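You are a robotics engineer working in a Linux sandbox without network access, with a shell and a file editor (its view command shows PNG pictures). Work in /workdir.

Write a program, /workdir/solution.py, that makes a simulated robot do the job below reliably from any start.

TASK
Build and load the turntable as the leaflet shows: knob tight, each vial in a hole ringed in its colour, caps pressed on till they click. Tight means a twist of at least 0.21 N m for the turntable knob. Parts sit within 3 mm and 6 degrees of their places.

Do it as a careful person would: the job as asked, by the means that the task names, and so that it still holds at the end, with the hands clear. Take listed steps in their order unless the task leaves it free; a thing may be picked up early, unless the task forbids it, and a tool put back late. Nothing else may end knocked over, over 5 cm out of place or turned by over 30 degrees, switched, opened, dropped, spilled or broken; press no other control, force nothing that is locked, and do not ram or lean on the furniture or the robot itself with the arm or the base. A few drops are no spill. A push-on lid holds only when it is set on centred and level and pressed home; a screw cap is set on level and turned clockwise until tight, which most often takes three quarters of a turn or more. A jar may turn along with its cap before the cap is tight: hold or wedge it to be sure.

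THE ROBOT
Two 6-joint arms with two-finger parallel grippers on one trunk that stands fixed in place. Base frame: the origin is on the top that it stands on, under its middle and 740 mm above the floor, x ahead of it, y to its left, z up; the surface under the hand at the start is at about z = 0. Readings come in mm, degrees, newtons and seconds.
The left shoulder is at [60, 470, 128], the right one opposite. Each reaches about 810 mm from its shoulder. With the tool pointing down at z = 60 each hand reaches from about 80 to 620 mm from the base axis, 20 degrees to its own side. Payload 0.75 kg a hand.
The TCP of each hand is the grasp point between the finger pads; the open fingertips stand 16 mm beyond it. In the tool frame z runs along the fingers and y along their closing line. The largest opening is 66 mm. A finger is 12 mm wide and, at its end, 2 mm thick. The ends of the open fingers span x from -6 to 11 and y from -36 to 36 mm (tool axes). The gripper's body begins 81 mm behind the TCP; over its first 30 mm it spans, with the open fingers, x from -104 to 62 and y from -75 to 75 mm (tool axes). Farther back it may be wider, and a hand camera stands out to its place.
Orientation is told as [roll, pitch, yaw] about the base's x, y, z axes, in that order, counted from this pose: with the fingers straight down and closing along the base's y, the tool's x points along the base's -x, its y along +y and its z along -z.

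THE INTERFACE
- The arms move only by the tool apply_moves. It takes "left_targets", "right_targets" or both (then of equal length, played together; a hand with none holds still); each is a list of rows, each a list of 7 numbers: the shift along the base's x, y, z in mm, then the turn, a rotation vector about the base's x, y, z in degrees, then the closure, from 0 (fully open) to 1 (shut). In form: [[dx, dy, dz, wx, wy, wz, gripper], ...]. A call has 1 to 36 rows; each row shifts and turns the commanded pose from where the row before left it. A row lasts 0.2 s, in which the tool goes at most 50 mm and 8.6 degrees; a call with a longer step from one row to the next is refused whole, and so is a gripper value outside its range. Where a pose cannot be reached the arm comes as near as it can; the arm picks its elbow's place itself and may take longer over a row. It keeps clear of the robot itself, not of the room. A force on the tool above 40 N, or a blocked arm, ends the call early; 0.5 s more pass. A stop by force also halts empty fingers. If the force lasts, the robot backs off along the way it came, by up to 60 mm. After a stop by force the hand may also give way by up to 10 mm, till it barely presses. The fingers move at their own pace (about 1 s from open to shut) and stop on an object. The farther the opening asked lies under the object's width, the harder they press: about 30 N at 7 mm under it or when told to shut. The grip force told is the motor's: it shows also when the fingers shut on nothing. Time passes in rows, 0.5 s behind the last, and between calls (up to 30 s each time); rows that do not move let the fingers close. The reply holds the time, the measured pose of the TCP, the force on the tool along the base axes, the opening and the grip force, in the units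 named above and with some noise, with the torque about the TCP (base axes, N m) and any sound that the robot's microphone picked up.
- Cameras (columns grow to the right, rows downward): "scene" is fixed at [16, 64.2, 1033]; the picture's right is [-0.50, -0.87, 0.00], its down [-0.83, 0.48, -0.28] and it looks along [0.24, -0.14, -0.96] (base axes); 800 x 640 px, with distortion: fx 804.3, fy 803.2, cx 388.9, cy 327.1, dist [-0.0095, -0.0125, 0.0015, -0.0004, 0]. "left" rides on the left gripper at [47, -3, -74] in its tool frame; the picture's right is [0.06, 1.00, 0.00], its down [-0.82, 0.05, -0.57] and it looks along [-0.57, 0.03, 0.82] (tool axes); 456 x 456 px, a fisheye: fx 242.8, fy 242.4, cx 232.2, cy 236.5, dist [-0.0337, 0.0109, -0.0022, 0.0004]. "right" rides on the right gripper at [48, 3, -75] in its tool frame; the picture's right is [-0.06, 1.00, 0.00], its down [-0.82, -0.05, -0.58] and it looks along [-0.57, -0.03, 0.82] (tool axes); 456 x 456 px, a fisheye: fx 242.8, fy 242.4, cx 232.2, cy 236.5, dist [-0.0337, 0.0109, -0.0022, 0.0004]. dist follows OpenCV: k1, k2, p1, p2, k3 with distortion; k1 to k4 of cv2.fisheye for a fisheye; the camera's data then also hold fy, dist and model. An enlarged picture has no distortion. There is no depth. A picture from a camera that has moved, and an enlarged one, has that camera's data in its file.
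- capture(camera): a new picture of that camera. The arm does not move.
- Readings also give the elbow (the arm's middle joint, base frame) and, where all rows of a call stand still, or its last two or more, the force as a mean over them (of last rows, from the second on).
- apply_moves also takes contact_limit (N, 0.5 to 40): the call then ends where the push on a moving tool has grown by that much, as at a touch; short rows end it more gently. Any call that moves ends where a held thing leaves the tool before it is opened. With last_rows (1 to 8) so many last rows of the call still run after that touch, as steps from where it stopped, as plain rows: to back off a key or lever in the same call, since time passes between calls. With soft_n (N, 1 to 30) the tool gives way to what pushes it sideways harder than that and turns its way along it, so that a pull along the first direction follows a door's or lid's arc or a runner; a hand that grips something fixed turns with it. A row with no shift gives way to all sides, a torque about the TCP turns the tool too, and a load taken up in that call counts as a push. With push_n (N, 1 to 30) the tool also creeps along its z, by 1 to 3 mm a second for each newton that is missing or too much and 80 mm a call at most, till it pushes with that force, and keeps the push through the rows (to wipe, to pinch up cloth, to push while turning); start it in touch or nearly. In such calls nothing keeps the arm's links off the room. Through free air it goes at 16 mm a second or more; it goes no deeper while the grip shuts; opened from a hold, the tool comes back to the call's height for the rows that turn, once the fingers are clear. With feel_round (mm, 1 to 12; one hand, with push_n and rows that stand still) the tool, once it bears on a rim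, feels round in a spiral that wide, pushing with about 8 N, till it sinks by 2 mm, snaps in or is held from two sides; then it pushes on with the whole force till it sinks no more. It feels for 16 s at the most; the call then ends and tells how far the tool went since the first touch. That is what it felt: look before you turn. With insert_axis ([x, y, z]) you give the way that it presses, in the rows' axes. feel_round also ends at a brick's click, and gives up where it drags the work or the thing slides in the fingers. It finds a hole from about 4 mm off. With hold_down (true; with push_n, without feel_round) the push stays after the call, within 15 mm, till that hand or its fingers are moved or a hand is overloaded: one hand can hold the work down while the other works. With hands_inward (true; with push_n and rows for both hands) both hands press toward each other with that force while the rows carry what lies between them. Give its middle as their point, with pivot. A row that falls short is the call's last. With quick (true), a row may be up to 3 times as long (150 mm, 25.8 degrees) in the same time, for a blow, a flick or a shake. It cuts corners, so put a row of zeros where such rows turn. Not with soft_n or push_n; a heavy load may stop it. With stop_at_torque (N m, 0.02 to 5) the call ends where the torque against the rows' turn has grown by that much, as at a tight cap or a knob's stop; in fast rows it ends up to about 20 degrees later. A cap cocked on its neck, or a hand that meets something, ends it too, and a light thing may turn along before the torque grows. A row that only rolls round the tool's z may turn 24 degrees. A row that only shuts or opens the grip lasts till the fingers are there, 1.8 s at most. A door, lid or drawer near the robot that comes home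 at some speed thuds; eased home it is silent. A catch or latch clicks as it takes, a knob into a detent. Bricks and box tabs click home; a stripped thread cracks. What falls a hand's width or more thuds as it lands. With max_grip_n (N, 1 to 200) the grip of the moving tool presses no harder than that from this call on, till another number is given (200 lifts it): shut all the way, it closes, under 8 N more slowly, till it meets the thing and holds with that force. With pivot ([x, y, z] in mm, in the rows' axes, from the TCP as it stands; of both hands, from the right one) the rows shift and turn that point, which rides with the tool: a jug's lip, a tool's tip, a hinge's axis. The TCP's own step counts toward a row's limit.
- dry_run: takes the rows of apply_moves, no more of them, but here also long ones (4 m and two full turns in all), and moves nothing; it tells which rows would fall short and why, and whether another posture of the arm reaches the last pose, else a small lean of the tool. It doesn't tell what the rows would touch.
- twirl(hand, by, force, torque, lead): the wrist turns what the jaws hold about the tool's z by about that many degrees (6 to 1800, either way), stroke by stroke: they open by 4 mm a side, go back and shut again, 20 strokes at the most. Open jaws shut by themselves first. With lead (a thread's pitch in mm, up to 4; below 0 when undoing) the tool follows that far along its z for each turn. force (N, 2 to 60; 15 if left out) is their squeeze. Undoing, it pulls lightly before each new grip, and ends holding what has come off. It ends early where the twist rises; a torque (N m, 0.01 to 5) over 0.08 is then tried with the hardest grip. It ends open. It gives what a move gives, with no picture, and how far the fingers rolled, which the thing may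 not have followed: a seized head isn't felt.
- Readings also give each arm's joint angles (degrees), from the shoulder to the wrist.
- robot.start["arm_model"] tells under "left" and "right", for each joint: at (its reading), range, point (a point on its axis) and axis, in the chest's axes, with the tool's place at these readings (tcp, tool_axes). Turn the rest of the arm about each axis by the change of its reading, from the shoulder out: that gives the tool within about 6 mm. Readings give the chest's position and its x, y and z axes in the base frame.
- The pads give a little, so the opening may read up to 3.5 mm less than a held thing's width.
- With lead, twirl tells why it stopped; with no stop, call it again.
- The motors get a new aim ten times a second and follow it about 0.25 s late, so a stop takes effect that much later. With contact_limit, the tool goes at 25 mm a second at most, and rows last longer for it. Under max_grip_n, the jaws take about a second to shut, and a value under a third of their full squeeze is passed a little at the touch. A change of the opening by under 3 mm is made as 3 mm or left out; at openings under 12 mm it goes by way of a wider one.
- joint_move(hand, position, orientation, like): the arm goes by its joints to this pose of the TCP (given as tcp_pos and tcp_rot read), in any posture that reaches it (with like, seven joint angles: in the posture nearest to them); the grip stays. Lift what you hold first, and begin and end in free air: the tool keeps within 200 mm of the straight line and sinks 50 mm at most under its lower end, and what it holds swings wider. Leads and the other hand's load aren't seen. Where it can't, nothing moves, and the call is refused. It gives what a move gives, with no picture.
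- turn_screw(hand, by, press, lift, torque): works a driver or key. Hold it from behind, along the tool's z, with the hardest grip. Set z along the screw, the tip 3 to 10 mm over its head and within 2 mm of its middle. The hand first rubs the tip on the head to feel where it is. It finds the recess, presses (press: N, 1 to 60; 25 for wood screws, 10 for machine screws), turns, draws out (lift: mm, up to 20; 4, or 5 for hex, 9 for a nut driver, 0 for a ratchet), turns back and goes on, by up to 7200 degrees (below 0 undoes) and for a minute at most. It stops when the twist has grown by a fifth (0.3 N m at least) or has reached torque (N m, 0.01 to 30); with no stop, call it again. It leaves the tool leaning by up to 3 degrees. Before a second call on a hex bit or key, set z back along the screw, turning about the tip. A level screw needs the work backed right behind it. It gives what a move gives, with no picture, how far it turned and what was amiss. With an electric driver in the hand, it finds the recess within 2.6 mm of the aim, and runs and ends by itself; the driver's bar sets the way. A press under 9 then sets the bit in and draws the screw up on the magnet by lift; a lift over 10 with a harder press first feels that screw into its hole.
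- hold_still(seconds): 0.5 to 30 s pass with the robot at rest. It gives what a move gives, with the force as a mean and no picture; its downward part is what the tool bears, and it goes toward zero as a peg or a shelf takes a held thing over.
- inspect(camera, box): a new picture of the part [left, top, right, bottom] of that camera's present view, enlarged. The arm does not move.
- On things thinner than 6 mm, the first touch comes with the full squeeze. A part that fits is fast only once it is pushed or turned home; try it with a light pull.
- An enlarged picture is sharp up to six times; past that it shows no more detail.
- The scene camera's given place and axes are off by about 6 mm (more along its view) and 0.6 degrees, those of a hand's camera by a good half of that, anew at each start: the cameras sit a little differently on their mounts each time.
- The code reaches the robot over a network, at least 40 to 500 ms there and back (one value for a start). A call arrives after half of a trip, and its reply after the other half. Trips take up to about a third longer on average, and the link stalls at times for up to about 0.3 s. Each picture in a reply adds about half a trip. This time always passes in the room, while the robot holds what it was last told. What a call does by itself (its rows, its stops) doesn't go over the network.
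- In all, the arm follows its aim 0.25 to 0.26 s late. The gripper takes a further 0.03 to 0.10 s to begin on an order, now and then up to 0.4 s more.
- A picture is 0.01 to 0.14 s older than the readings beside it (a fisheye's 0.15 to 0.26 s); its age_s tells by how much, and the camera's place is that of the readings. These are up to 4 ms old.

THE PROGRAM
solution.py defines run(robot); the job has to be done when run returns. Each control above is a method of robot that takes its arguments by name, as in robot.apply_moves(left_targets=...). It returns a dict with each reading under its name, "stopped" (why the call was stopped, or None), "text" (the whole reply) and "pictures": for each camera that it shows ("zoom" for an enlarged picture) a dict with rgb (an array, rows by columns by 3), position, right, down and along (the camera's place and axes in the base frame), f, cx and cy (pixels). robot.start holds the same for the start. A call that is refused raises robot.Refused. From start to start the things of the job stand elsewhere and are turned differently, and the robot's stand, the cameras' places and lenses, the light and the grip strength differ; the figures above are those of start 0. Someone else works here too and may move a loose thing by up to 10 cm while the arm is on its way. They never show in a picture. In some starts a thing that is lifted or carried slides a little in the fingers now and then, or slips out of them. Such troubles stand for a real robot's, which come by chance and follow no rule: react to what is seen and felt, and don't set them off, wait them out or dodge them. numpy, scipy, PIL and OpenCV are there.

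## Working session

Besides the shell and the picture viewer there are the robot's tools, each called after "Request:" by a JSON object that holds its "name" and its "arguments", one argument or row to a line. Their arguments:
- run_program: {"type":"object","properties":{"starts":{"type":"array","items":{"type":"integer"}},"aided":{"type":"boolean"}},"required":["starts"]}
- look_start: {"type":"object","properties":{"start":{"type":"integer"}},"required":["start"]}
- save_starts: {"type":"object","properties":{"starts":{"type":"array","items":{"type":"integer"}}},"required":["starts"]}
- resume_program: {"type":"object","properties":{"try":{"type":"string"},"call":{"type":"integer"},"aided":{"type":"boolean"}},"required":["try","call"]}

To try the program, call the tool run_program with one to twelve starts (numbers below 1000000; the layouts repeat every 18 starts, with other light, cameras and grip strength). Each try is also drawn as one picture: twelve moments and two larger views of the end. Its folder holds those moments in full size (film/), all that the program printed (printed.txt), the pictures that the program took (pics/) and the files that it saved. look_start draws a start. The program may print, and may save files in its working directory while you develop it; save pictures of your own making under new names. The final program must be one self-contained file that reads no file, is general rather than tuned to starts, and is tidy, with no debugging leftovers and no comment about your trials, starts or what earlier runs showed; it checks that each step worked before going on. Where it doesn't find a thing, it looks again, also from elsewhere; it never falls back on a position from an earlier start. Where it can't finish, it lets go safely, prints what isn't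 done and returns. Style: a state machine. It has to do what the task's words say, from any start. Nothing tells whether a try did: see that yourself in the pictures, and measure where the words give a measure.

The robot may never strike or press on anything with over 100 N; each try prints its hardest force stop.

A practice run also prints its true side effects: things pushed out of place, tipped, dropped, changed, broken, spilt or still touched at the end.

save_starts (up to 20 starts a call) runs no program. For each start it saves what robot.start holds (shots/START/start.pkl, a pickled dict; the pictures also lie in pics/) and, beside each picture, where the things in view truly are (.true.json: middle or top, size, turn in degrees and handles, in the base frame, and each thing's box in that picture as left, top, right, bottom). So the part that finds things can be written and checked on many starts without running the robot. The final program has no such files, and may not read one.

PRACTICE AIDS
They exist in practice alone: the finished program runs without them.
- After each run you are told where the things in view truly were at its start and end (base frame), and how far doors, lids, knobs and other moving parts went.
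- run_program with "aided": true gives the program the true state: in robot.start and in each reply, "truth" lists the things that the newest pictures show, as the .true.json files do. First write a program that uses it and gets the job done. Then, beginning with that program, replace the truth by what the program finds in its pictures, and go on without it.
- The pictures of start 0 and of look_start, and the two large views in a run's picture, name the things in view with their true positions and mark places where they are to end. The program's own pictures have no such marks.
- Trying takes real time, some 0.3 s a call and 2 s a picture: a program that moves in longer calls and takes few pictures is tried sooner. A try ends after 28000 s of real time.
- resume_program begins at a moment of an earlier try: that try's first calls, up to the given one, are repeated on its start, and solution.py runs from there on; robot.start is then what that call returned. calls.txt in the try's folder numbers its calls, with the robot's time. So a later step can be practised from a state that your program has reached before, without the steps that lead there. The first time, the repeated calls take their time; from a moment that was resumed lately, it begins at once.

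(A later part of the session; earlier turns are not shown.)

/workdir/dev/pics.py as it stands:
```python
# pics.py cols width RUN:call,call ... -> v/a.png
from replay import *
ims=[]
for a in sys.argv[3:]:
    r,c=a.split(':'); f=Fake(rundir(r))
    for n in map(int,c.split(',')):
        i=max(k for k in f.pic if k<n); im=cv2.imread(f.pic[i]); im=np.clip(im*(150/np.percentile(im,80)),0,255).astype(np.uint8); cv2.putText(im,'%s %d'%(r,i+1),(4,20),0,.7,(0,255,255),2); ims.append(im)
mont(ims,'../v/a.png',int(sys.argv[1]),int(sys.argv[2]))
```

```bash
cd /workdir; cat src/e_world.py src/g_survey.py
```

```text
# ---------------------------------------------------------------- what is where

NEEDED = dict(spacer=3, plate=1, knob=1, cap=6, **dict.fromkeys(VIALS, 2))
CERTAIN = 2.0                           # the likeness of a part that was examined closely
PATIENCE = 9                            # troubles with one place, after which it is given up
TABLE = np.array([[x, y, 0.0] for x in range(-30, 650, 50) for y in range(-560, 420, 50) if x < 480 or y < 250])
BORDER, CLUTTER_TOP = 385.0, 125.0      # so far left of the leaflet's middle, a neighbour's things begin
WALL = 210.0                            # and so far behind its lower edge, the wall
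MAST_FOOT, MAST_AXIS, MAST_R = np.array([0, 0, 66.0]), np.array([-.317, 0, .948]), 33.0       # the robot's trunk

# Balls that cover the hand, in the tool frame: x, y, z, radius (a finger's y counts from its pad).
FINGER_BALLS = np.array([[-1, 1, 15, 1.2], [7, 1, 15, 1.2], [-3, 2, 7, 2], [8, 2, 7, 2], [-5, 3.5, -3, 3.5],
                         [9, 3.5, -3, 3.5], [-9, 6, -18, 6], [11, 6, -18, 6], [-13, 10, -38, 10],
                         [17, 10, -38, 10], [-15, 11, -58, 12], [18, 11, -58, 12]], float)
BODY_BALLS = np.array([[x, y, -95, 17] for x in (-16, 16) for y in (-62, -30, 0, 30, 62)]
                      + [[50, 0, -82, 16], [-55, 0, -122, 26], [-82, 0, -118, 30], [0, 0, -140, 42],
                         [0, 0, -200, 42]], float)


@dataclass(eq=False)
class Part:
    kind: str
    pose: Pose              # of the spot under its middle
    likeness: float = 1.0
    posture: int = UPRIGHT
    failures: int = 0

    def __post_init__(self):
        if self.kind != 'plate' and self.posture != LYING:
            self.pose = Pose(self.pose.p)

    @property
    def middle(self):
        return self.pose(UP * middle_height(self.kind, self.posture))

    def posts(self):
        """Upright cylinders that cover the part: x, y, radius, top."""
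        radius, height, (x, y, z) = RADIUS[self.kind], HEIGHT[self.kind], self.pose.p
        if self.posture == LYING:
            points = self.pose(np.linspace(-1, 1, 4)[:, None] * [max(0, height / 2 - .7 * radius), 0, 0])
            return [[x, y, 1.1 * radius, z + 2 * radius] for x, y, _ in points]
        return [[x, y, radius, z + height]] + [[x, y, DISC_R, z + PLATE_THICK]] * (self.kind == 'plate')


@dataclass(eq=False)
class Slot:
    """A place on the turntable: what belongs there, and where, in the turntable's frame."""
    kind: str
    place: np.ndarray
    name: str
    begun: bool = False     # the part is there, but not yet fast
    filled: bool = False
    failures: int = 0

    @property
    def given_up(self):
        return self.failures >= PATIENCE


def part_balls(kind, posture):
    """Balls that cover a part, in the frame of the spot under it."""
    if kind == 'plate':
        return np.c_[np.vstack([polar(DISC_R - 4, around(24), 4), polar(45, around(12), 4)]), np.full(36, 4)]
    return np.c_[body(kind, resting(kind, posture), 4, HEIGHT[kind] - 4, RADIUS[kind] - 4)[::2], np.full(16, 4)]


def hand_balls(gap):
    fingers = [(FINGER_BALLS + [0, gap / 2, 0, 0]) * [1, side, 1, 1] for side in (-1, 1)]
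    return np.vstack(fingers + [BODY_BALLS])


class World:
    """Where things were last seen, and how far a hand is from them."""

    def __init__(self, shoulders):
        self.base = self.leaflet = self.colours = self.last_seen = None
        self.leaflet_doubt = 15.0
        self.parts, self.slots, self.wood = [], [], set()
        self.phantoms = []      # parts that seemed to be there, but that the fingers did not find
        self.fixed = [[0, 0, 44, 70]]
        for x, y, _ in shoulders:
            self.fixed += [[x, y, 105, 14], [x, y, 66, 160]]

    def of_kind(self, kind):
        return [part for part in self.parts if part.kind == kind]

    def seat(self, slot):
        return self.base @ Pose(slot.place)

    def lay_out(self):
        """List the turntable's places in the order of the leaflet."""
        holes = [(index, colour, hole_place(index)) for index, colour in enumerate(self.colours) if colour]
        self.slots = [Slot('spacer', pin_place(index), f'spacer {index + 1}') for index in range(3)]
        self.slots += [Slot('plate', UP * PLATE_SEAT, 'hole plate'), Slot('knob', UP * (PLATE_SEAT + HUB_TOP), 'knob')]
        self.slots += [Slot(colour, flat(place, BASE_TOP), f'vial in hole {index + 1}') for index, colour, place in holes]
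        self.slots += [Slot('cap', flat(place, CAP_SEAT), f'cap in hole {index + 1}') for index, _, place in holes]

    def has(self, kind):
        return any(slot.filled and slot.kind == kind for slot in self.slots)

    def next_slot(self):
        """The next place to fill.  Only a vial or a cap that was given up may be passed over."""
        for slot in self.slots:
            below = [s for s in self.slots if s.kind in VIALS and norm((s.place - slot.place)[:2]) < 1]
            if slot.filled or (slot.kind == 'cap' and not below[0].filled):
                continue
            if not slot.given_up:
                return slot
            if not below:
                break
        return None

    def lacking(self):
        """The kinds of which fewer loose parts are known than are still needed."""
        return [kind for kind in NEEDED if len(self.of_kind(kind))
                < sum(slot.kind == kind and not (slot.begun or slot.filled or slot.given_up) for slot in self.slots)]

    def off_limits(self, point, eye=None):
        """Whether a point is the neighbour's, or lies under the leaflet, or behind it as seen from an eye."""
        if self.leaflet is None:
            return False
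        line = self.leaflet.inv(np.linspace(point, point if eye is None else eye, 40))
        return line[0, 0] > WALL - 20 or line[0, 1] > BORDER - 15 or self.leaflet_gap(line).min() < 0

    def leaflet_gap(self, points):
        """How far points (in the leaflet's frame) are from the leaflet, or from the neighbour's."""
        depth, across, z = np.moveaxis(points, -1, 0)
        beside = np.minimum(np.abs(across) - LEAFLET_HALF, BORDER - across)
        before = z * np.cos(LEAFLET_SLOPE + DEG) - depth * np.sin(LEAFLET_SLOPE + DEG)
        return np.max([beside, before, z - LEAFLET_TOP], axis=0) - self.leaflet_doubt

    def level(self, point, margin=0.0):
        """The height of the table or the disc that is under a point."""
        discs = [(self.base, PLATE_SEAT + PLATE_THICK if self.has('plate') else BASE_TOP)]
        discs += [(part.pose, PLATE_THICK) for part in self.of_kind('plate')]
        return max([top for disc, top in discs if disc and norm((point - disc.p)[:2]) < DISC_R + margin], default=0.0)

    def on_disc(self, point):
        return self.level(point, 5) > 0

    def note(self, kind, pose, likeness):
        """Enter a part that was seen, or bring its entry up to date."""
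        for part in self.of_kind(kind):
            if norm(part.pose.p - pose.p) < 2 * RADIUS[kind] + 4:
                if likeness > part.likeness - .15:
                    part.pose, part.likeness = pose, max(likeness, part.likeness)
                return
        self.parts.append(Part(kind, pose, likeness))

    def lose(self, part):
        self.parts = [other for other in self.parts if other is not part]
        self.last_seen = flat(part.pose.p)

    def free_spots(self, kind, near, without=None):
        """Places on the table with room for a part and the fingers, the nearest to a point first."""
        grid = np.array([[x, y, 0.0] for x in range(130, 460, 25) for y in range(-420, 330, 25)])
        posts = self.posts(without)
        room = (norm(grid[:, None, :2] - posts[:, :2]) - posts[:, 2]).min(1)
        if self.leaflet is not None:
            local = self.leaflet.inv(grid)
            room = np.min([room, -local[:, 0], BORDER - 30 - local[:, 1]], axis=0)
        grid = grid[room > (DISC_R + 12 if kind == 'plate' else RADIUS[kind] + 35)]
        return [Pose(point) for point in grid[norm(grid - flat(near)).argsort()]]

    def posts(self, without=None):
        """Everything but the leaflet as upright cylinders (x, y, radius, top), leaving out a part or slot."""
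        posts = self.fixed + [[x, y, 9, 24] for x, y in self.wood]
        posts += [post for part in self.parts if part is not without for post in part.posts()]
        if self.base is None:
            return np.array(posts, float)
        x, y, _ = self.base.p
        if not isinstance(without, Slot):
            posts.append([x, y, DISC_R, PLATE_SEAT + PLATE_THICK if self.has('plate') else BASE_TOP])
        elif without.kind in ('plate', 'knob'):
            return np.array(posts, float)
        posts += [[x, y, 8, 40], [x, y, 4, SPINDLE_TOP]]
        for slot in self.slots:
            x, y, z = self.seat(slot).p
            if isinstance(without, Slot) and norm((slot.place - without.place)[:2]) < 1:
                continue
            if slot.kind == 'spacer':
                posts.append([x, y, 3, PIN_TOP])
            if slot.filled or slot.begun:
                posts.append([x, y, RADIUS[slot.kind], z + HEIGHT[slot.kind]])
        floor = without.pose.p[2] if isinstance(without, Part) else 0
        return np.array([post for post in posts if post[3] > floor], float)

    def clearance(self, tools, balls, posts):
        """For each tool pose, the smallest gap between the balls and anything but the table."""
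        points = np.array([tool(balls[:, :3]) for tool in tools])
        middle = points.reshape(-1, 3).mean(0)
        posts = posts[norm(posts[:, :2] - middle[:2]) - posts[:, 2] < norm(points - middle).max() + 80]
        side = norm(points[..., None, :2] - posts[:, :2]) - posts[:, 2]
        above = points[..., None, 2] - posts[:, 3]
        gaps = np.where((side > 0) & (above > 0), np.hypot(side, above), np.maximum(side, above))
        gaps = np.minimum(gaps.min(2, initial=80), norm(np.cross(points - MAST_FOOT, MAST_AXIS)) - MAST_R)
        if self.leaflet is not None:
            local = self.leaflet.inv(points)
            clutter = np.maximum(BORDER - local[..., 1], local[..., 2] - CLUTTER_TOP)
            gaps = np.min([gaps, self.leaflet_gap(local), clutter, self.leaflet.p[0] + WALL - points[..., 0]], axis=0)
        return (gaps - balls[:, 3]).min(1)


# ---------------------------------------------------------------- the robot in its room

class Trouble(Exception):
    """A step did not work out."""


class Cell:
    """The two arms and what they know of the table: moving about, and looking for things."""

    def __init__(self, robot):
        self.robot = robot
        self.arms = [Arm(robot, 'left'), Arm(robot, 'right')]
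        self.world = World([arm.chain.shoulder for arm in self.arms])
        self.calibration = Calibration(self.arms)
        self.parked, self.examined = set(), []
        self.held = self.active = None

    def balls(self, arm):
        balls = hand_balls(max(arm.gap, FULL_GAP * (1 - arm.closure)))
        if self.held and self.held.arm is arm:
            load = part_balls(self.held.kind, self.held.posture)
            balls = np.vstack([balls, np.c_[self.held.pose(load[:, :3]), load[:, 3]]])
        return balls

    def park(self, arm):
        if arm not in self.parked:
            heading = -np.sign(arm.chain.shoulder[1]) * 5 * DEG
            spot = Pose(flat(arm.chain.shoulder, 250) + polar(190, heading), tool_axes(heading, 0))
            arm.follow(route(self.world, arm, spot, self.balls(arm)), rest=0)
            self.parked.add(arm)

    def travel(self, arm, tool):
        for other in self.arms:
            if other is not arm:
                self.park(other)
        self.parked.discard(arm)
        self.active = arm
        arrived = arm.follow(route(self.world, arm, tool, self.balls(arm)), rest=5)
        if not (arrived or arm.stopped == OUT_OF_REACH and norm(arm.tool.p - tool.p) < 25):
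            raise Trouble(f'the {arm.side} arm was stopped on its way')

    def nearest(self, point):
        return min(self.arms, key=lambda arm: norm((point - arm.chain.shoulder)[:2]))

    def look_at(self, arm, point, distance, **wishes):
        """A view of a point, or None where the arm cannot get one."""
        tool = viewpoint(self.world, arm, point, distance, self.balls(arm), **wishes)
        if tool is None:
            return None
        self.travel(arm, tool)
        return arm.look()

    def scene(self):
        for arm in self.arms:
            self.park(arm)
        return View(self.robot.capture(camera='scene')['pictures']['scene'])

    def spot_discs(self, view, middle, half, slack):
        """Look for the base and the loose plate in a view: the fits, by name."""
        world, fits = self.world, {}
        base = search_base(view, middle, half, slack)
        if base and abs(base.pose.p[2]) < 40:
            fits['base'], world.base = base, base.pose.levelled(0)
        plate = search_plate(view, middle, half, slack, colours=world.colours)
        if plate and abs(plate[0].pose.p[2]) < 40:
            fits['plate'], world.colours = plate
            world.parts = [p for p in world.parts if p.kind != 'plate'] + [Part('plate', plate[0].pose.levelled(0))]
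        return fits

    def disc(self, name):
        """The pose of the base or of the loose plate, or None."""
        return self.world.base if name == 'base' else next((p.pose for p in self.world.of_kind('plate')), None)

    def scout(self, name):
        """Look down on the table from high up, here and there, until a disc shows."""
        for x, roll in ((280, 0), (200, 50), (330, -50)):
            for y in (220, -100, 60, 360, -300):
                if self.disc(name) is not None:
                    return
                point = np.array([x, y, 0.0])
                view = self.look_at(self.nearest(point), point, 240, roll=roll * DEG)
                if view is not None:
                    self.spot_discs(view, point, 260, 5)

    def sight(self, arm, name, roll, lean, distance):
        """Take one calibration view of a disc."""
        point = flat(self.disc(name).p, BASE_TOP if name == 'base' else PLATE_THICK)
        view = self.look_at(arm, point, distance, roll=roll * DEG, lean=lean * DEG)
        if view is None:
            return
        for name, fit in self.spot_discs(view, point, 220, 5).items():
            if fit.count > (125 if name == 'base' else 200):
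                self.calibration.add(arm, view, name, fit)
        if self.calibration.sightings:
            self.calibration.update()

    def sight_leaflet(self):
        """Measure the leaflet's lower corners, since parts may stand close to it."""
        world, middles = self.world, []
        for side in (-1, 1):
            half = Pose([0, side * LEAFLET_HALF, 0])
            corner = world.leaflet @ half
            point = corner([20, -side * 30, 35])
            view = self.look_at(self.nearest(point), point, 150)
            fit = view and fit_shape(view, corner_shape(side), corner, [15, 20, .5, .01, 1.5, 2], 20)
            dbg('corner', fit and (corner.inv(fit.pose.p), fit.share, fit.count))
            if fit and fit.share > .8 and fit.count > 30:
                middles.append(fit.pose.levelled(0) @ half.inv)
        if middles and norm(middles[0].p - middles[-1].p) < 20:
            world.leaflet = Pose(np.mean([m.p for m in middles], 0), rot_z(np.mean([m.yaw for m in middles])))
            world.leaflet_doubt = 5.0 if len(middles) == 2 else 9.0

    def note(self, view):
        """Enter all the loose things that a view shows."""
        for kind in MARKS:
            for pose, likeness in search_parts(view, kind):
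                if not (self.world.off_limits(pose.p, view.camera.p) or self.world.on_disc(pose.p)):
                    self.world.note(kind, pose, likeness)
        self.world.wood |= {(12 * round(x / 12), 12 * round(y / 12)) for x, y, _ in search_wood(view)}

    def mask(self, view):
        """A copy of a view without the parts that are on the turntable or in the hand."""
        view = view.copy()
        for slot in self.world.slots:
            if slot.filled and slot.kind != 'plate' and not (slot.kind == 'spacer' and self.world.has('plate')):
                view.hide(body(slot.kind, self.world.seat(slot), low=20 if slot.kind in VIALS else 0), 3)
        if self.held and self.held.kind != 'plate':
            view.hide(body(self.held.kind, self.held.place), 4)
        return view

    def examine(self, arm, wide, kind, point):
        """Take a close look at a point: the part of this kind that is there, however it lies, or None."""
        level = self.world.level(point)
        fit, posture = recognise(arm.zoom(wide, point, 75), kind, point, level)
        dbg('examine', kind, point, posture, fit.share, fit.count, fit.pose.p, fit.pose.yaw / DEG)
        found = fit.share > (.72 if level else .5) and fit.count > 40
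        return Part(kind, fit.pose.levelled(level), CERTAIN, posture) if found else None

    def probe(self, arm, wide):
        """Examine whatever in a view may be one of the missing parts."""
        world, view = self.world, self.mask(wide)
        for part in world.parts:
            view.hide(body(part.kind, part.pose @ resting(part.kind, part.posture)), 3)
        for kind in MARKS:
            for pixel in search_hints(view, kind) if kind in world.lacking() else ():
                points = [view.ground(pixel, z + 9) for z in (PLATE_SEAT + PLATE_THICK, BASE_TOP, PLATE_THICK, 0)]
                point = next((p for p in points if abs(world.level(p) + 9 - p[2]) < 1), points[-1])
                if kind not in world.lacking() or world.off_limits(point, view.camera.p) or any(
                        norm((other.pose.p - point)[:2]) < 10 and other.kind == kind
                        for other in world.of_kind(kind) + world.phantoms + self.examined):
                    continue
                self.examined.append(Part(kind, Pose(point)))
                part = self.examine(arm, wide, kind, point)
                if part:
                    world.parts.append(part)

    def sweep(self, points, roll=0.0, distance=175.0, enough=lambda: False):
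        """Look over the table, until each of the points has been in plain view or enough is found."""
        world, self.examined = self.world, []
        points = np.array([p for p in points if not world.off_limits(p) and not world.on_disc(p)
                           and all(norm(p[:2] - post[:2]) > post[2] for post in world.fixed)])
        while len(points) and not enough():
            arm = min(self.arms, key=lambda a: (a in self.parked, a.side))
            mine = points[[self.nearest(p + [0, -60, 0]) is arm for p in points]]
            if not len(mine):
                arm, mine = self.nearest(points[0] + [0, -60, 0]), points
            first = mine[norm(mine - arm.tool.p).argmin()]
            middle = mine[norm(mine - first) < 130].mean(0)
            view = self.look_at(arm, middle, distance, roll=roll)
            done = norm(points - first) < 1
            if view is not None:
                self.note(view)
                self.probe(arm, view)
                margin = np.vstack([polar(22, around(6), 0), UP * 45])
                done |= [view.shows(p + margin).all() and norm(p - view.camera.p) < 340
                         and not world.off_limits(p, view.camera.p) for p in points]
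            points = points[~done]
```

```bash
cd /workdir; grep -nE "^\[(4[12][0-9]|43[0-9]|44[0-9]|45[0-9])\]" runs/034_start11/dbg.txt | cut -c1-200 | head -50; echo; grep -E "==|TROUBLE" runs/034_start20/dbg.txt | cut -c1-160 | head -50
```

```text
220:[411] turntable [-0.2  0.5  0.5] [ 0.1  0.3 -0.0] 0.91 104
221:[414] hold [-0.6 -0.0 -0.1] [-0.6  0.1 -0.0] 0.97 38
222:[414] turntable [-0.2  0.0 -0.0] [ 0.0 -0.1  0.0] 0.91 105
223:[414] align [-0.8 -0.5] 1.43 18.43
224:[415] align [-0.5  0.6] 0.44 8.25
225:[416] align [ 0.2 -1.7] 0.28 4.31
226:[417] align [-0.5  3.0] 0.95 0.91
227:[418] align [-0.7 -2.8] 0.44 8.67
228:[419] align [0.6 0.3] 0.46 6.53
229:[420] entry [ 0.8 -0.5 17.2]  [-0.9 -0.4  0.7]
230:[421] bear 7 [-0.0 -0.2  0.2]  [ 0.1 -0.2  7.1] 
231:[423] == cap in hole 1 right 0.0 0.0 [ 257.6 -177.1   -0.0]
232:[426] locate cap [-0.1  0.8 -0.4] 1.0 40
233:[429] settle [ 1.1 -0.4  0.3]
234:[430] settle [-1.2  0.5 -0.7]
235:[431] settle [ 0.4 -0.8 -0.5]
236:[432] gripped 19.5 22.8
237:[435] turntable [-1.2 -0.6 -1.3] [ 0.0  0.2 -0.0] 0.93 43
238:[437] turntable [ 0.2 -0.6 -0.3] [-0.0  0.2  0.0] 0.9 134
239:[439] turntable [-1.0  0.0 -0.6] [ 0.1 -0.0 -0.0] 0.98 45
240:[441] turntable [ 0.0 -0.2  0.1] [ 0.0 -0.0 -0.0] 0.88 133
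241:[443] turntable [-1.1  0.2 -1.0] [-0.0 -0.1 -0.0] 1.0 46
242:[445] turntable [-0.0  0.2  0.2] [ 0.0 -0.0 -0.0] 0.88 134
243:[445] TROUBLE the hand cannot bring the cap in hole 1 to its place   
244:[445] state recover
245:[446] state put_aside
246:[449] hold [-0.2  0.1  0.4] [-0.1 -0.6  0.0] 1.0 40
247:[451] stood [0.8 0.9 1.0] 0.5
248:[453] == cap in hole 1 right 0.0 0.04 [180.8  55.9   0.0]
249:[456] locate cap [-0.3  0.1  0.3] 1.0 40
250:[459] settle [ 0.6 -1.0 -1.0]

[79] == spacer 1 right 0.0 0.44 [ 238.0 -155.6    0.0]
[102] == spacer 2 right 0.0 0.05 [172.5  46.0  -0.0]
[124] == spacer 3 left 0.0 0.46 [184.0 270.8  -0.0]
[153] == hole plate left 0.0 0.1 [344.1 267.4   0.0]
[182] == relay knob knob left 0.0 [111.6 135.6  -0.0] [205.0  30.0   0.0]
[197] == knob right 0.0 0.0 [204.2  28.4   0.0]
[310] == vial in hole 1 right 0.0 0.0 [169.2 -86.7  -0.0]
[333] == vial in hole 2 right 0.0 0.0 [ 319.7 -173.9   -0.0]
[355] == vial in hole 3 right 19.0 0.91 [ 635.9 -229.4   -0.0]
[377] == vial in hole 4 left 0.0 0.34 [404.3  57.4   0.0]
[381] TROUBLE the orange is not where it was   
[383] == vial in hole 4 right 10.0 1.47 [ 166.0 -373.8    0.0]
[410] == vial in hole 5 right 10.0 0.26 [ 320.0 -344.8   -0.0]
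[438] == vial in hole 6 right 0.0 0.01 [ 177.9 -231.0   -0.0]
[461] == cap in hole 1 right 0.0 0.0 [200.9 -33.6  -0.0]
[483] TROUBLE the hand cannot bring the cap in hole 1 to its place   
[491] == cap in hole 1 right 0.0 0.0 [205.7   7.5   0.0]
[512] TROUBLE the hand cannot bring the cap in hole 1 to its place   
[520] == cap in hole 1 right 0.0 0.0 [454.6 -94.3   0.0]
[541] TROUBLE the hand cannot bring the cap in hole 1 to its place   
[549] == cap in hole 1 right 0.0 0.15 [206.6 -20.4   0.0]
[569] TROUBLE the hand cannot bring the cap in hole 1 to its place   
[577] == cap in hole 1 right 0.0 0.73 [453.0 -67.9   0.0]
[600] TROUBLE the hand cannot bring the cap in hole 1 to its place   
[608] == cap in hole 1 right 0.0 0.14 [207.4 -44.9   0.0]
[629] TROUBLE the hand cannot bring the cap in hole 1 to its place   
[637] == cap in hole 1 right 0.0 0.0 [206.8   5.7   0.0]
[657] TROUBLE the hand cannot bring the cap in hole 1 to its place   
[665] == cap in hole 1 right 0.0 0.0 [228.8  55.7   0.0]
[688] TROUBLE the hand cannot bring the cap in hole 1 to its place   
[696] == cap in hole 1 right 0.0 0.0 [208.0   9.1   0.0]
[716] TROUBLE the hand cannot bring the cap in hole 1 to its place   
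[724] == cap in hole 2 right 0.0 0.0 [231.9  57.1   0.0]
[760] == cap in hole 3 right 0.0 0.0 [ 430.3 -145.0   -0.0]
[799] == cap in hole 4 right 10.0 0.26 [ 238.8 -238.3   -0.0]
[833] == cap in hole 5 right 10.0 0.31 [ 320.8 -303.3   -0.0]
[869] == cap in hole 6 right 0.0 0.0 [ 117.7 -228.0   -0.0]
[879] TROUBLE the right arm was stopped on its way stopped in row 4: the held thing left the tool  
[881] == cap in hole 6 right 0.0 0.0 [ 467.9 -402.9   -0.0]
```

```bash
cd /workdir; grep -nE "^\[(47[0-9]|48[0-3])\]" runs/034_start20/dbg.txt | cut -c1-160 | head -12; echo; n=$(grep -n TROUBLE runs/034_start18/dbg.txt | head -1 | cut -d: -f1); sed -n "$((n-14)),$((n+6))p" runs/034_start18/dbg.txt | cut -c1-160; cd dev; python3 pics.py 3 456 034_start11:435,437 034_start20:473 2>&1 | tail -3
```

```text
261:[470] gripped 19.0 33.1
262:[473] turntable [ 0.4 -0.2 -0.3] [ 0.0  0.1 -0.1] 0.93 42
263:[475] turntable [0.1 0.1 0.6] [0.0 0.2 0.0] 0.87 137
264:[477] turntable [ 0.3 -0.1 -0.6] [ 0.0 -0.1 -0.1] 0.89 44
265:[479] turntable [ 0.1 -0.2  0.0] [ 0.1  0.0 -0.0] 0.9 136
266:[481] turntable [ 0.5  0.2 -0.5] [-0.0 -0.1 -0.2] 0.86 44
267:[483] turntable [-0.1 -0.1 -0.1] [-0.0 -0.0 -0.0] 0.88 136
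268:[483] TROUBLE the hand cannot bring the cap in hole 1 to its place   
269:[483] state recover

[379] align [-1.4  0.3] 0.51 6.43
[380] align [ 0.2 -0.5] 0.58 6.51
[381] entry [ 0.8  1.1 15.9]  [-0.3 -0.6 -0.2]
[382] bear 7 [ 0.3 -0.4 -0.6]  [-0.7 -1.1  6.7] 
[384] == vial in hole 5 right 10.0 0.78 [ 106.8 -312.8   -0.0]
[387] locate green [-0.2  0.4  0.7] 0.81 54
[390] settle [0.4 0.5 0.0]
[391] gripped 18.8 29.1
[394] turntable [ 0.4 -0.5 -0.1] [-0.1 -0.0 -0.0] 1.0 41
[396] turntable [ 0.5 -0.2 -0.6] [-0.2  0.2 -0.1] 0.98 156
[398] turntable [-0.1 -0.2  0.5] [ 0.0 -0.2  0.0] 1.0 41
[400] turntable [0.0 0.1 0.3] [ 0.1 -0.0  0.0] 0.97 157
[402] turntable [-0.1 -0.1 -0.0] [ 0.0 -0.2 -0.1] 0.94 32
[404] turntable [-0.0 -0.0 -0.2] [-0.0  0.0  0.0] 0.96 157
[404] TROUBLE the hand cannot bring the vial in hole 5 to its place   
[404] state recover
[405] state put_aside
[408] hold [-0.1  0.6 -0.0] [ 0.3 -0.2  0.0] 0.98 40
[410] stood [ 0.3  0.1 -0.2] 0.58
[412] == vial in hole 5 right 0.0 0.09 [230.3 -69.9   0.0]
[415] locate green [-0.1  0.3  0.1] 0.95 56
```

```bash
cd /workdir; sed -n 1,330p src/b_vision.py
```

```text
# ---------------------------------------------------------------- pictures

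# Corners of one finger in the tool frame, y counted outward from its pad.
FINGER = np.array([[7.9, 0, 16], [7.9, 1.5, 16], [-2.4, 0, 16], [-2.4, 1.5, 16], [21, 0, -36], [21, 19, -36],
                   [-13, 0, -55], [-13, 22, -55], [29, 0, -45], [29, 22, -45], [29, 0, -66], [29, 24, -66]])


class View:
    """A picture, white-balanced, with the pose of its camera."""

    def __init__(self, picture):
        self.camera = self.told = Pose(picture['position'], nearest_rotation(
            np.array([picture['right'], picture['down'], picture['along']], float).T))
        self.focal = np.array([picture['f'], picture.get('fy', picture['f'])], float)
        self.middle = np.array([picture['cx'], picture['cy']], float)
        self.model, self.dist = picture.get('model'), picture.get('dist')
        image = cv2.GaussianBlur(np.asarray(picture['rgb'], np.float32), (0, 0), .7)
        self.size = np.array(image.shape[1::-1])
        self.clear = np.ones(image.shape[:2], np.uint8)
        self.clear[[0, 1, -2, -1]] = self.clear[:, [0, 1, -2, -1]] = 0
        if self.model == 'fisheye':
            pixels = np.dstack(np.meshgrid(*map(np.arange, self.size)))
            self.clear[norm((pixels - self.middle) / self.focal) > 1.02] = 0
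        sample = image[::3, ::3].reshape(-1, 3)
        sample = sample[sample.mean(1) > .5 * np.percentile(sample.mean(1), 90)] + 1
        gain = np.ones(3, np.float32)
        for spread in (.45, .25, .15):
            colour = sample * gain
            grey = sample[np.ptp(colour, axis=1) < spread * colour.max(1)]
            if len(grey) > 200:
                gain = 1 / np.median(grey / grey.mean(1, keepdims=True), axis=0)
        self.gain, self.image, self.level = gain, image * gain, np.median(sample)

    @cached_property
    def edginess(self):
        return cv2.GaussianBlur(np.float32(steepness(self.image, 1.2).clip(0, .04)), (0, 0), 1)

    def copy(self):
        twin = copy(self)
        twin.clear = self.clear.copy()
        return twin

    def balance(self, gain):
        self.gain, self.image = gain, self.image * (gain / self.gain)

    def pixel(self, points):
        x = self.camera.inv(points)
        if self.model == 'fisheye':
            radius = norm(x[..., :2]) + 1e-9
            angle = np.arctan2(radius, x[..., 2])
            plane = x[..., :2] * (angle * np.polyval([*self.dist[::-1], 1], angle ** 2) / radius)[..., None]
        else:
            plane = x[..., :2] / np.maximum(x[..., 2:], 1e-3)
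            if self.model == 'radial':
                square = (plane ** 2).sum(-1, keepdims=True).clip(0, 1)
                plane = plane * (1 + square * (self.dist[0] + square * self.dist[1]))
        return np.clip(plane * self.focal + self.middle, -9000, 9000)

    def ray(self, pixel):
        plane = (np.asarray(pixel, float) - self.middle) / self.focal
        if self.model == 'fisheye':
            angle = radius = norm(plane) + 1e-9
            for _ in range(5):
                angle = radius / np.polyval([*self.dist[::-1], 1], angle ** 2)
            plane = plane * (np.tan(angle) / radius)[..., None]
        x = np.concatenate([plane, np.ones_like(plane[..., :1])], -1)
        return x / norm(x)[..., None] @ self.camera.R.T

    def ground(self, pixel, z):
        """Where the sight line through a pixel meets the level z."""
        ray = self.ray(pixel)
        return self.camera.p + ray * ((z - self.camera.p[2]) / np.minimum(ray[..., 2], -1e-3))[..., None]

    def scale(self, point):
        """Pixels per mm at a point."""
        step = np.cross(point - self.camera.p, self.camera.R[:, 1])
        return norm(self.pixel(point + step / norm(step)) - self.pixel(point))

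    def sample(self, pixels, image=None):
        image = self.image if image is None else image
        grid = np.asarray(pixels, np.float32)
        values = cv2.remap(image, grid.reshape(-1, grid.shape[-2], 2), None, cv2.INTER_LINEAR)
        return values.reshape(grid.shape[:-1] + image.shape[2:])

    def shows(self, points):
        return self.sample(self.pixel(np.atleast_2d(points)), self.clear) > 0

    def silhouette(self, points):
        """Mask of the convex body that the points span."""
        points = np.asarray(points, float)
        if self.model == 'fisheye' and len(points) < 20:
            share = np.linspace(0, 1, 6)[:, None, None, None]
            points = (points[:, None] * share + points[None] * (1 - share)).reshape(-1, 3)
        points = points[self.camera.inv(points)[:, 2] > 3]
        mask = np.zeros_like(self.clear)
        if len(points) > 2:
            cv2.fillConvexPoly(mask, cv2.convexHull(np.int32(self.pixel(points) * 8)), 1, shift=3)
        return mask

    def hide(self, points, margin=2):
        kernel = np.ones((2 * margin + 1,) * 2, np.uint8)
        self.clear[cv2.dilate(self.silhouette(points), kernel) > 0] = 0

    def hide_fingers(self, tool, gap):
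        for side in (-1, 1):
            corners = tool((FINGER + [0, gap / 2, 0]) * [1, side, 1])
            self.hide(corners[:8])
            self.hide(corners[4:])
        self.hide(tool([[x, y, z] for x in (-100, 0) for y in (-75, 75) for z in (-72, -80)]))

    def chart(self, middle, half, step, z):
        """The picture laid out on the level z (rows along x): colours, mask, points."""
        span = np.arange(-half, half + step / 2, step)
        points = flat(middle, z) + np.stack(np.broadcast_arrays(span[:, None], span[None], 0.0), -1)
        pixels = self.pixel(points)
        return self.sample(pixels), self.sample(pixels, self.clear) > 0, points


def hue_and_saturation(colours):
    colours = np.asarray(colours, np.float32)
    hue = cv2.cvtColor(colours.reshape(-1, 1, 3), cv2.COLOR_RGB2HSV)[:, 0, 0].reshape(colours.shape[:-1])
    return (hue + 60) % 360 - 60, np.ptp(colours, axis=-1) / (colours.max(-1) + 25)


def has_colour(colours, name, least=.22):
    hue, saturation = hue_and_saturation(colours)
    return (hue >= HUES[name][0]) & (hue < HUES[name][1]) & (saturation > least)


# ---------------------------------------------------------------- shapes
# A shape maps the camera's place (in the part's frame) to rows of edge samples:
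# point, tangent, direction in which the tint falls off, tint.

def edges(points, tangents, outward, tint):
    return np.hstack(np.broadcast_arrays(points, tangents, outward, np.array(TINT[tint], float)))


def circle(radius, z, tint, angles, middle=(0, 0, 0)):
    return edges(polar(radius, angles, z) + flat(middle), polar(1, angles + np.pi / 2), polar(1, angles), tint)


def facing(eye, width, count):
    """Angles of an arc that faces the eye."""
    return np.arctan2(eye[1], eye[0]) + np.linspace(-width, width, count)


def flanks(radius, low, high, tint, eye, count=10):
    """The two straight edges of a cylinder's outline."""
    if norm(eye[:2]) < 1.3 * radius:
        return np.zeros((0, 12))
    angles = np.repeat(facing(eye, np.arccos(radius / norm(eye[:2])), 2), count)
    heights = np.tile(np.linspace(low, high, count), 2)
    return edges(polar(radius, angles, heights), UP, polar(1, angles), tint)


def outline(profile, tint, eye, count):
    """The curved edges of the outline of a convex turned body; profile: (radius, z), from the top down."""
    corners = np.array([(0, profile[0][1]), *profile, (0, profile[-1][1])], float)
    normals = np.diff(corners, axis=0)[:, ::-1] * [-1, 1]
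    normals /= norm(normals)[:, None]
    sight = np.c_[polar(1, around(count)) @ eye, np.full(count, eye[2])]
    shown = ((sight[:, None] - corners[1:]) * normals).sum(2) > 0
    index, face = np.nonzero(shown[:, :-1] != shown[:, 1:])
    angles, (radius, z), (out, up) = around(count)[index], corners[face + 1].T, (normals[face] + normals[face + 1]).T
    return edges(polar(radius, angles, z), polar(1, angles + np.pi / 2), polar(out, angles, up), tint)


def end_circle(radius, z, tint, eye, count):
    """A circle on the top of a part, or under its foot (z = 0), if the eye sees that end."""
    shown = (eye[2] - z if z else -eye[2]) > .15 * norm(eye)
    return circle(radius, z, tint, around(count))[:count * shown]


def arrow(start, end, half_width):
    corners = np.array([[start[0], -half_width, start[1]], [end, 0, start[1]], [start[0], half_width, start[1]]])
    rows = []
    for a, b in zip(corners, np.roll(corners, -1, 0)):
        along = (b - a) / norm(b - a)
        rows.append(edges(a + np.linspace(.25, .75, 6)[:, None] * (b - a), along, np.cross(along, UP), 'red'))
    return np.vstack(rows)


def base_rim(eye):
    return outline([(80.2, BASE_TOP), (81.75, BASE_TOP - 1.6), (81.75, BASE_TOP - 6.4)], 'dark', eye, 128)


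def base_shape(eye):
    rim = base_rim(eye)
    rim[:, :2] *= np.tile([1.0028, .9995, .9984, .9995], 32)[:, None]       # the rim has 32 corners
    return np.vstack([rim, arrow((72.0, BASE_TOP), 80.3, 6.0)])


def plate_shape(colours, blanks=True):
    rows = [arrow((34.0, PLATE_THICK), 42.0, 6.0)]
    for index, colour in enumerate(colours):
        if colour or blanks:
            radius = RING_R if colour else HOLE_R
            rows.append(circle(radius, PLATE_THICK, colour or 'dark', around(32), hole_place(index)))
    rows = np.vstack(rows)
    return lambda eye: rows


def spacer_shape(eye):
    return np.vstack([outline([(7, 16), (7, 0)], 'spacer', eye, 48), flanks(7, 2, 14, 'spacer', eye, 8),
                      end_circle(3.5, 16, 'dark', eye, 24), end_circle(3.5, 0, 'dark', eye, 24)])


def knob_shape(eye):
    return np.vstack([outline([(15.3, 16), (15.75, 15.2), (15.75, 5)], 'knob', eye, 40),
                      end_circle(4.3, 16, 'dark', eye, 40), end_circle(9, 0, 'plain', eye, 40)])


def cap_shape(eye):
    return circle(4.55, HEIGHT['cap'], 'red', around(40))


def vial_shape(colour):
    def shape(eye):
        low, high = around(48)[polar(1, around(48)) @ eye > 10.25], facing(eye, 1.2, 16)
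        return np.vstack([edges(polar(10.25, low, 13.5), polar(1, low + np.pi / 2), -UP, colour),
                          edges(polar(7.7, high, 36), polar(1, high + np.pi / 2), polar(-.6, high, 1), colour),
                          flanks(10.3, 15, 30, colour, eye)])
    return shape


def corner_shape(side):
    """A lower corner of the leaflet; side: 1 for the left one, -1 for the right."""
    run, slope = np.linspace(8, 170, 28)[:, None], np.array([np.cos(LEAFLET_SLOPE), 0, np.sin(LEAFLET_SLOPE)])
    rows = np.vstack([edges(run * [0, -side, 0], EYE[1], -slope, 'light'),
                      edges(run * slope, slope, side * EYE[1], 'light')])
    return lambda eye: rows


SHAPES = dict(spacer=spacer_shape, knob=knob_shape, cap=cap_shape, **{c: vial_shape(c) for c in VIALS})


def whole_shape(kind, eye):
    """All the edges of a small part, also the faint ones, from any side."""
    if kind == 'cap':
        ends = ((4.55, 12.7, 'red'), (9.3, 12.7, 'plain'), (10.15, 0, 'plain'), (8.9, 0, 'plain'))
        arc = facing(eye, 1.0, 16 * (norm(eye[:2]) > abs(eye[2])))
        groove = [edges(polar(10.15, arc, GROOVE + .3 * side), polar(1, arc + np.pi / 2), -side * UP, 'light')
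                  for side in (-1, 1)]
        return np.vstack([outline([(9.3, 12.7), (10.15, 12), (10.15, 0)], 'plain', eye, 32), *groove,
                          flanks(10.15, 2, 10, 'plain', eye, 6)] + [end_circle(*end, eye, 28) for end in ends])
    if kind == 'knob':
        boss, side_on = outline([(9, 4), (9, 0)], 'knob', eye, 40), int(norm(eye[:2]) > 3 * abs(eye[2]))
        return np.vstack([outline([(15.2, 16), (16.1, 15), (16.1, 5.1), (15.2, 4.1)], 'knob', eye, 40),
                          flanks(16.1, 6, 14, 'knob', eye, 6), end_circle(4.3, 16, 'dark', eye, 40),
                          end_circle(9, 0, 'plain', eye, 40)]
                         + [boss[boss[:, 2] < 1], flanks(9, .7, 2.5, 'knob', eye, 5)] * side_on)
    glass = [flanks(10, 3, 11, 'plain', eye, 6), flanks(7.3, 38, 44, 'plain', eye, 6)]
    return np.vstack([SHAPES[kind](eye)] + glass * (kind in VIALS))


def resting_shape(kind, posture):
    pose = resting(kind, posture)

    def shape(eye):
        points, tangents, outward, tints = np.hsplit(whole_shape(kind, pose.inv(eye)), 4)
        return np.hstack([pose(points), tangents @ pose.R.T, outward @ pose.R.T, tints])
    return shape


def body(kind, pose, low=0.0, high=None, radius=None):
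    """Points on the two rims of a part, or of a slice of it."""
    heights = np.array([[low], [HEIGHT[kind] if high is None else high]])
    return pose(polar(radius or RADIUS[kind], around(16), heights).reshape(-1, 3))


# ---------------------------------------------------------------- fitting

@dataclass
class Fit:
    pose: Pose
    share: float        # of the edge samples in view, the share that found its edge
    count: int          # edge samples in view
    firmness: np.ndarray = None     # inverse covariance of the pose's shifts and turns


def find_edges(view, rows, pose, reach):
    """For each edge sample: the pixel of the best edge near it, its normal, seen?, found?"""
    points = pose(rows[:, :3])
    pixels = view.pixel(points)
    along = view.pixel(points + .05 * rows[:, 3:6] @ pose.R.T) - pixels
    outward = view.pixel(points + .05 * rows[:, 6:9] @ pose.R.T) - pixels
    along /= norm(along)[:, None] + 1e-12
    normals = along[:, ::-1] * [1, -1]
    normals *= np.where((normals * outward).sum(1) < 0, -1, 1)[:, None]
    steps = np.arange(-np.ceil(reach) - 1.5, np.ceil(reach) + 1.6, .5)
    line = pixels[:, None] + steps[:, None] * normals[:, None]
    colours = sum(view.sample(line + k * along[:, None]) for k in (-1, 0, 1)) / 3
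    clear = view.sample(line, view.clear) > 0
    change = colours[:, :-4] - colours[:, 4:]
    tinted = np.where(rows[:, 9:].any(1)[:, None], 4 * (change * rows[:, None, 9:]).sum(2), np.inf)
    fall = np.minimum(.58 * norm(change), tinted) * (clear[:, :-4] & clear[:, 4:])
    steps = steps[2:-2]
    best = (fall * np.exp(-.4 * (steps / reach) ** 2))[:, 1:-1].argmax(1) + 1
    index = np.arange(len(rows))
    before, peak, after = (fall[index, best + k] for k in (-1, 0, 1))
    offset = steps[best] + .5 * np.clip(.5 * (before - after) / np.minimum(before - 2 * peak + after, -1e-6), -1, 1)
    seen = clear[:, clear.shape[1] // 2]
    brightness = colours[index, best + 2].max(1)
    found = seen & (peak > .045 * brightness + 2.5) & (peak >= .98 * np.maximum(before, after))
    return pixels + offset[:, None] * normals, normals, seen, found


def fit_shape(view, shape, guess, spread, reach, axes=EYE):
    """Fit a shape to the edges in a view.

    spread: how far the pose may lie from the guess (3 shifts, 3 turns in degrees, along
    `axes`).  reach: how far (mm) from the guess the first search for edges goes.
    """
    weight = 1 / (np.array(spread, float) * [1, 1, 1, DEG, DEG, DEG]) ** 2
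    scale = view.scale(guess.p)
    finest = max(1.5, .5 * scale)
    reaches = [finest] * 2
    while reaches[0] < reach * scale:
        reaches.insert(0, reaches[0] * 1.5)
    pose = guess
    for reach in reaches:
        rows = shape(pose.inv(view.camera.p))
        targets, normals, seen, found = find_edges(view, rows, pose, reach)
        if found.sum() < 6:
            return Fit(pose, 0.0, int(seen.sum()))
        for width in (.6, .4, .3):
            points = pose(rows[found, :3])
            pixels = view.pixel(points)
            miss = ((targets[found] - pixels) * normals[found]).sum(1)
            slope = np.stack([((view.pixel(points + .01 * axis) - pixels) * normals[found]).sum(1) / .01
```

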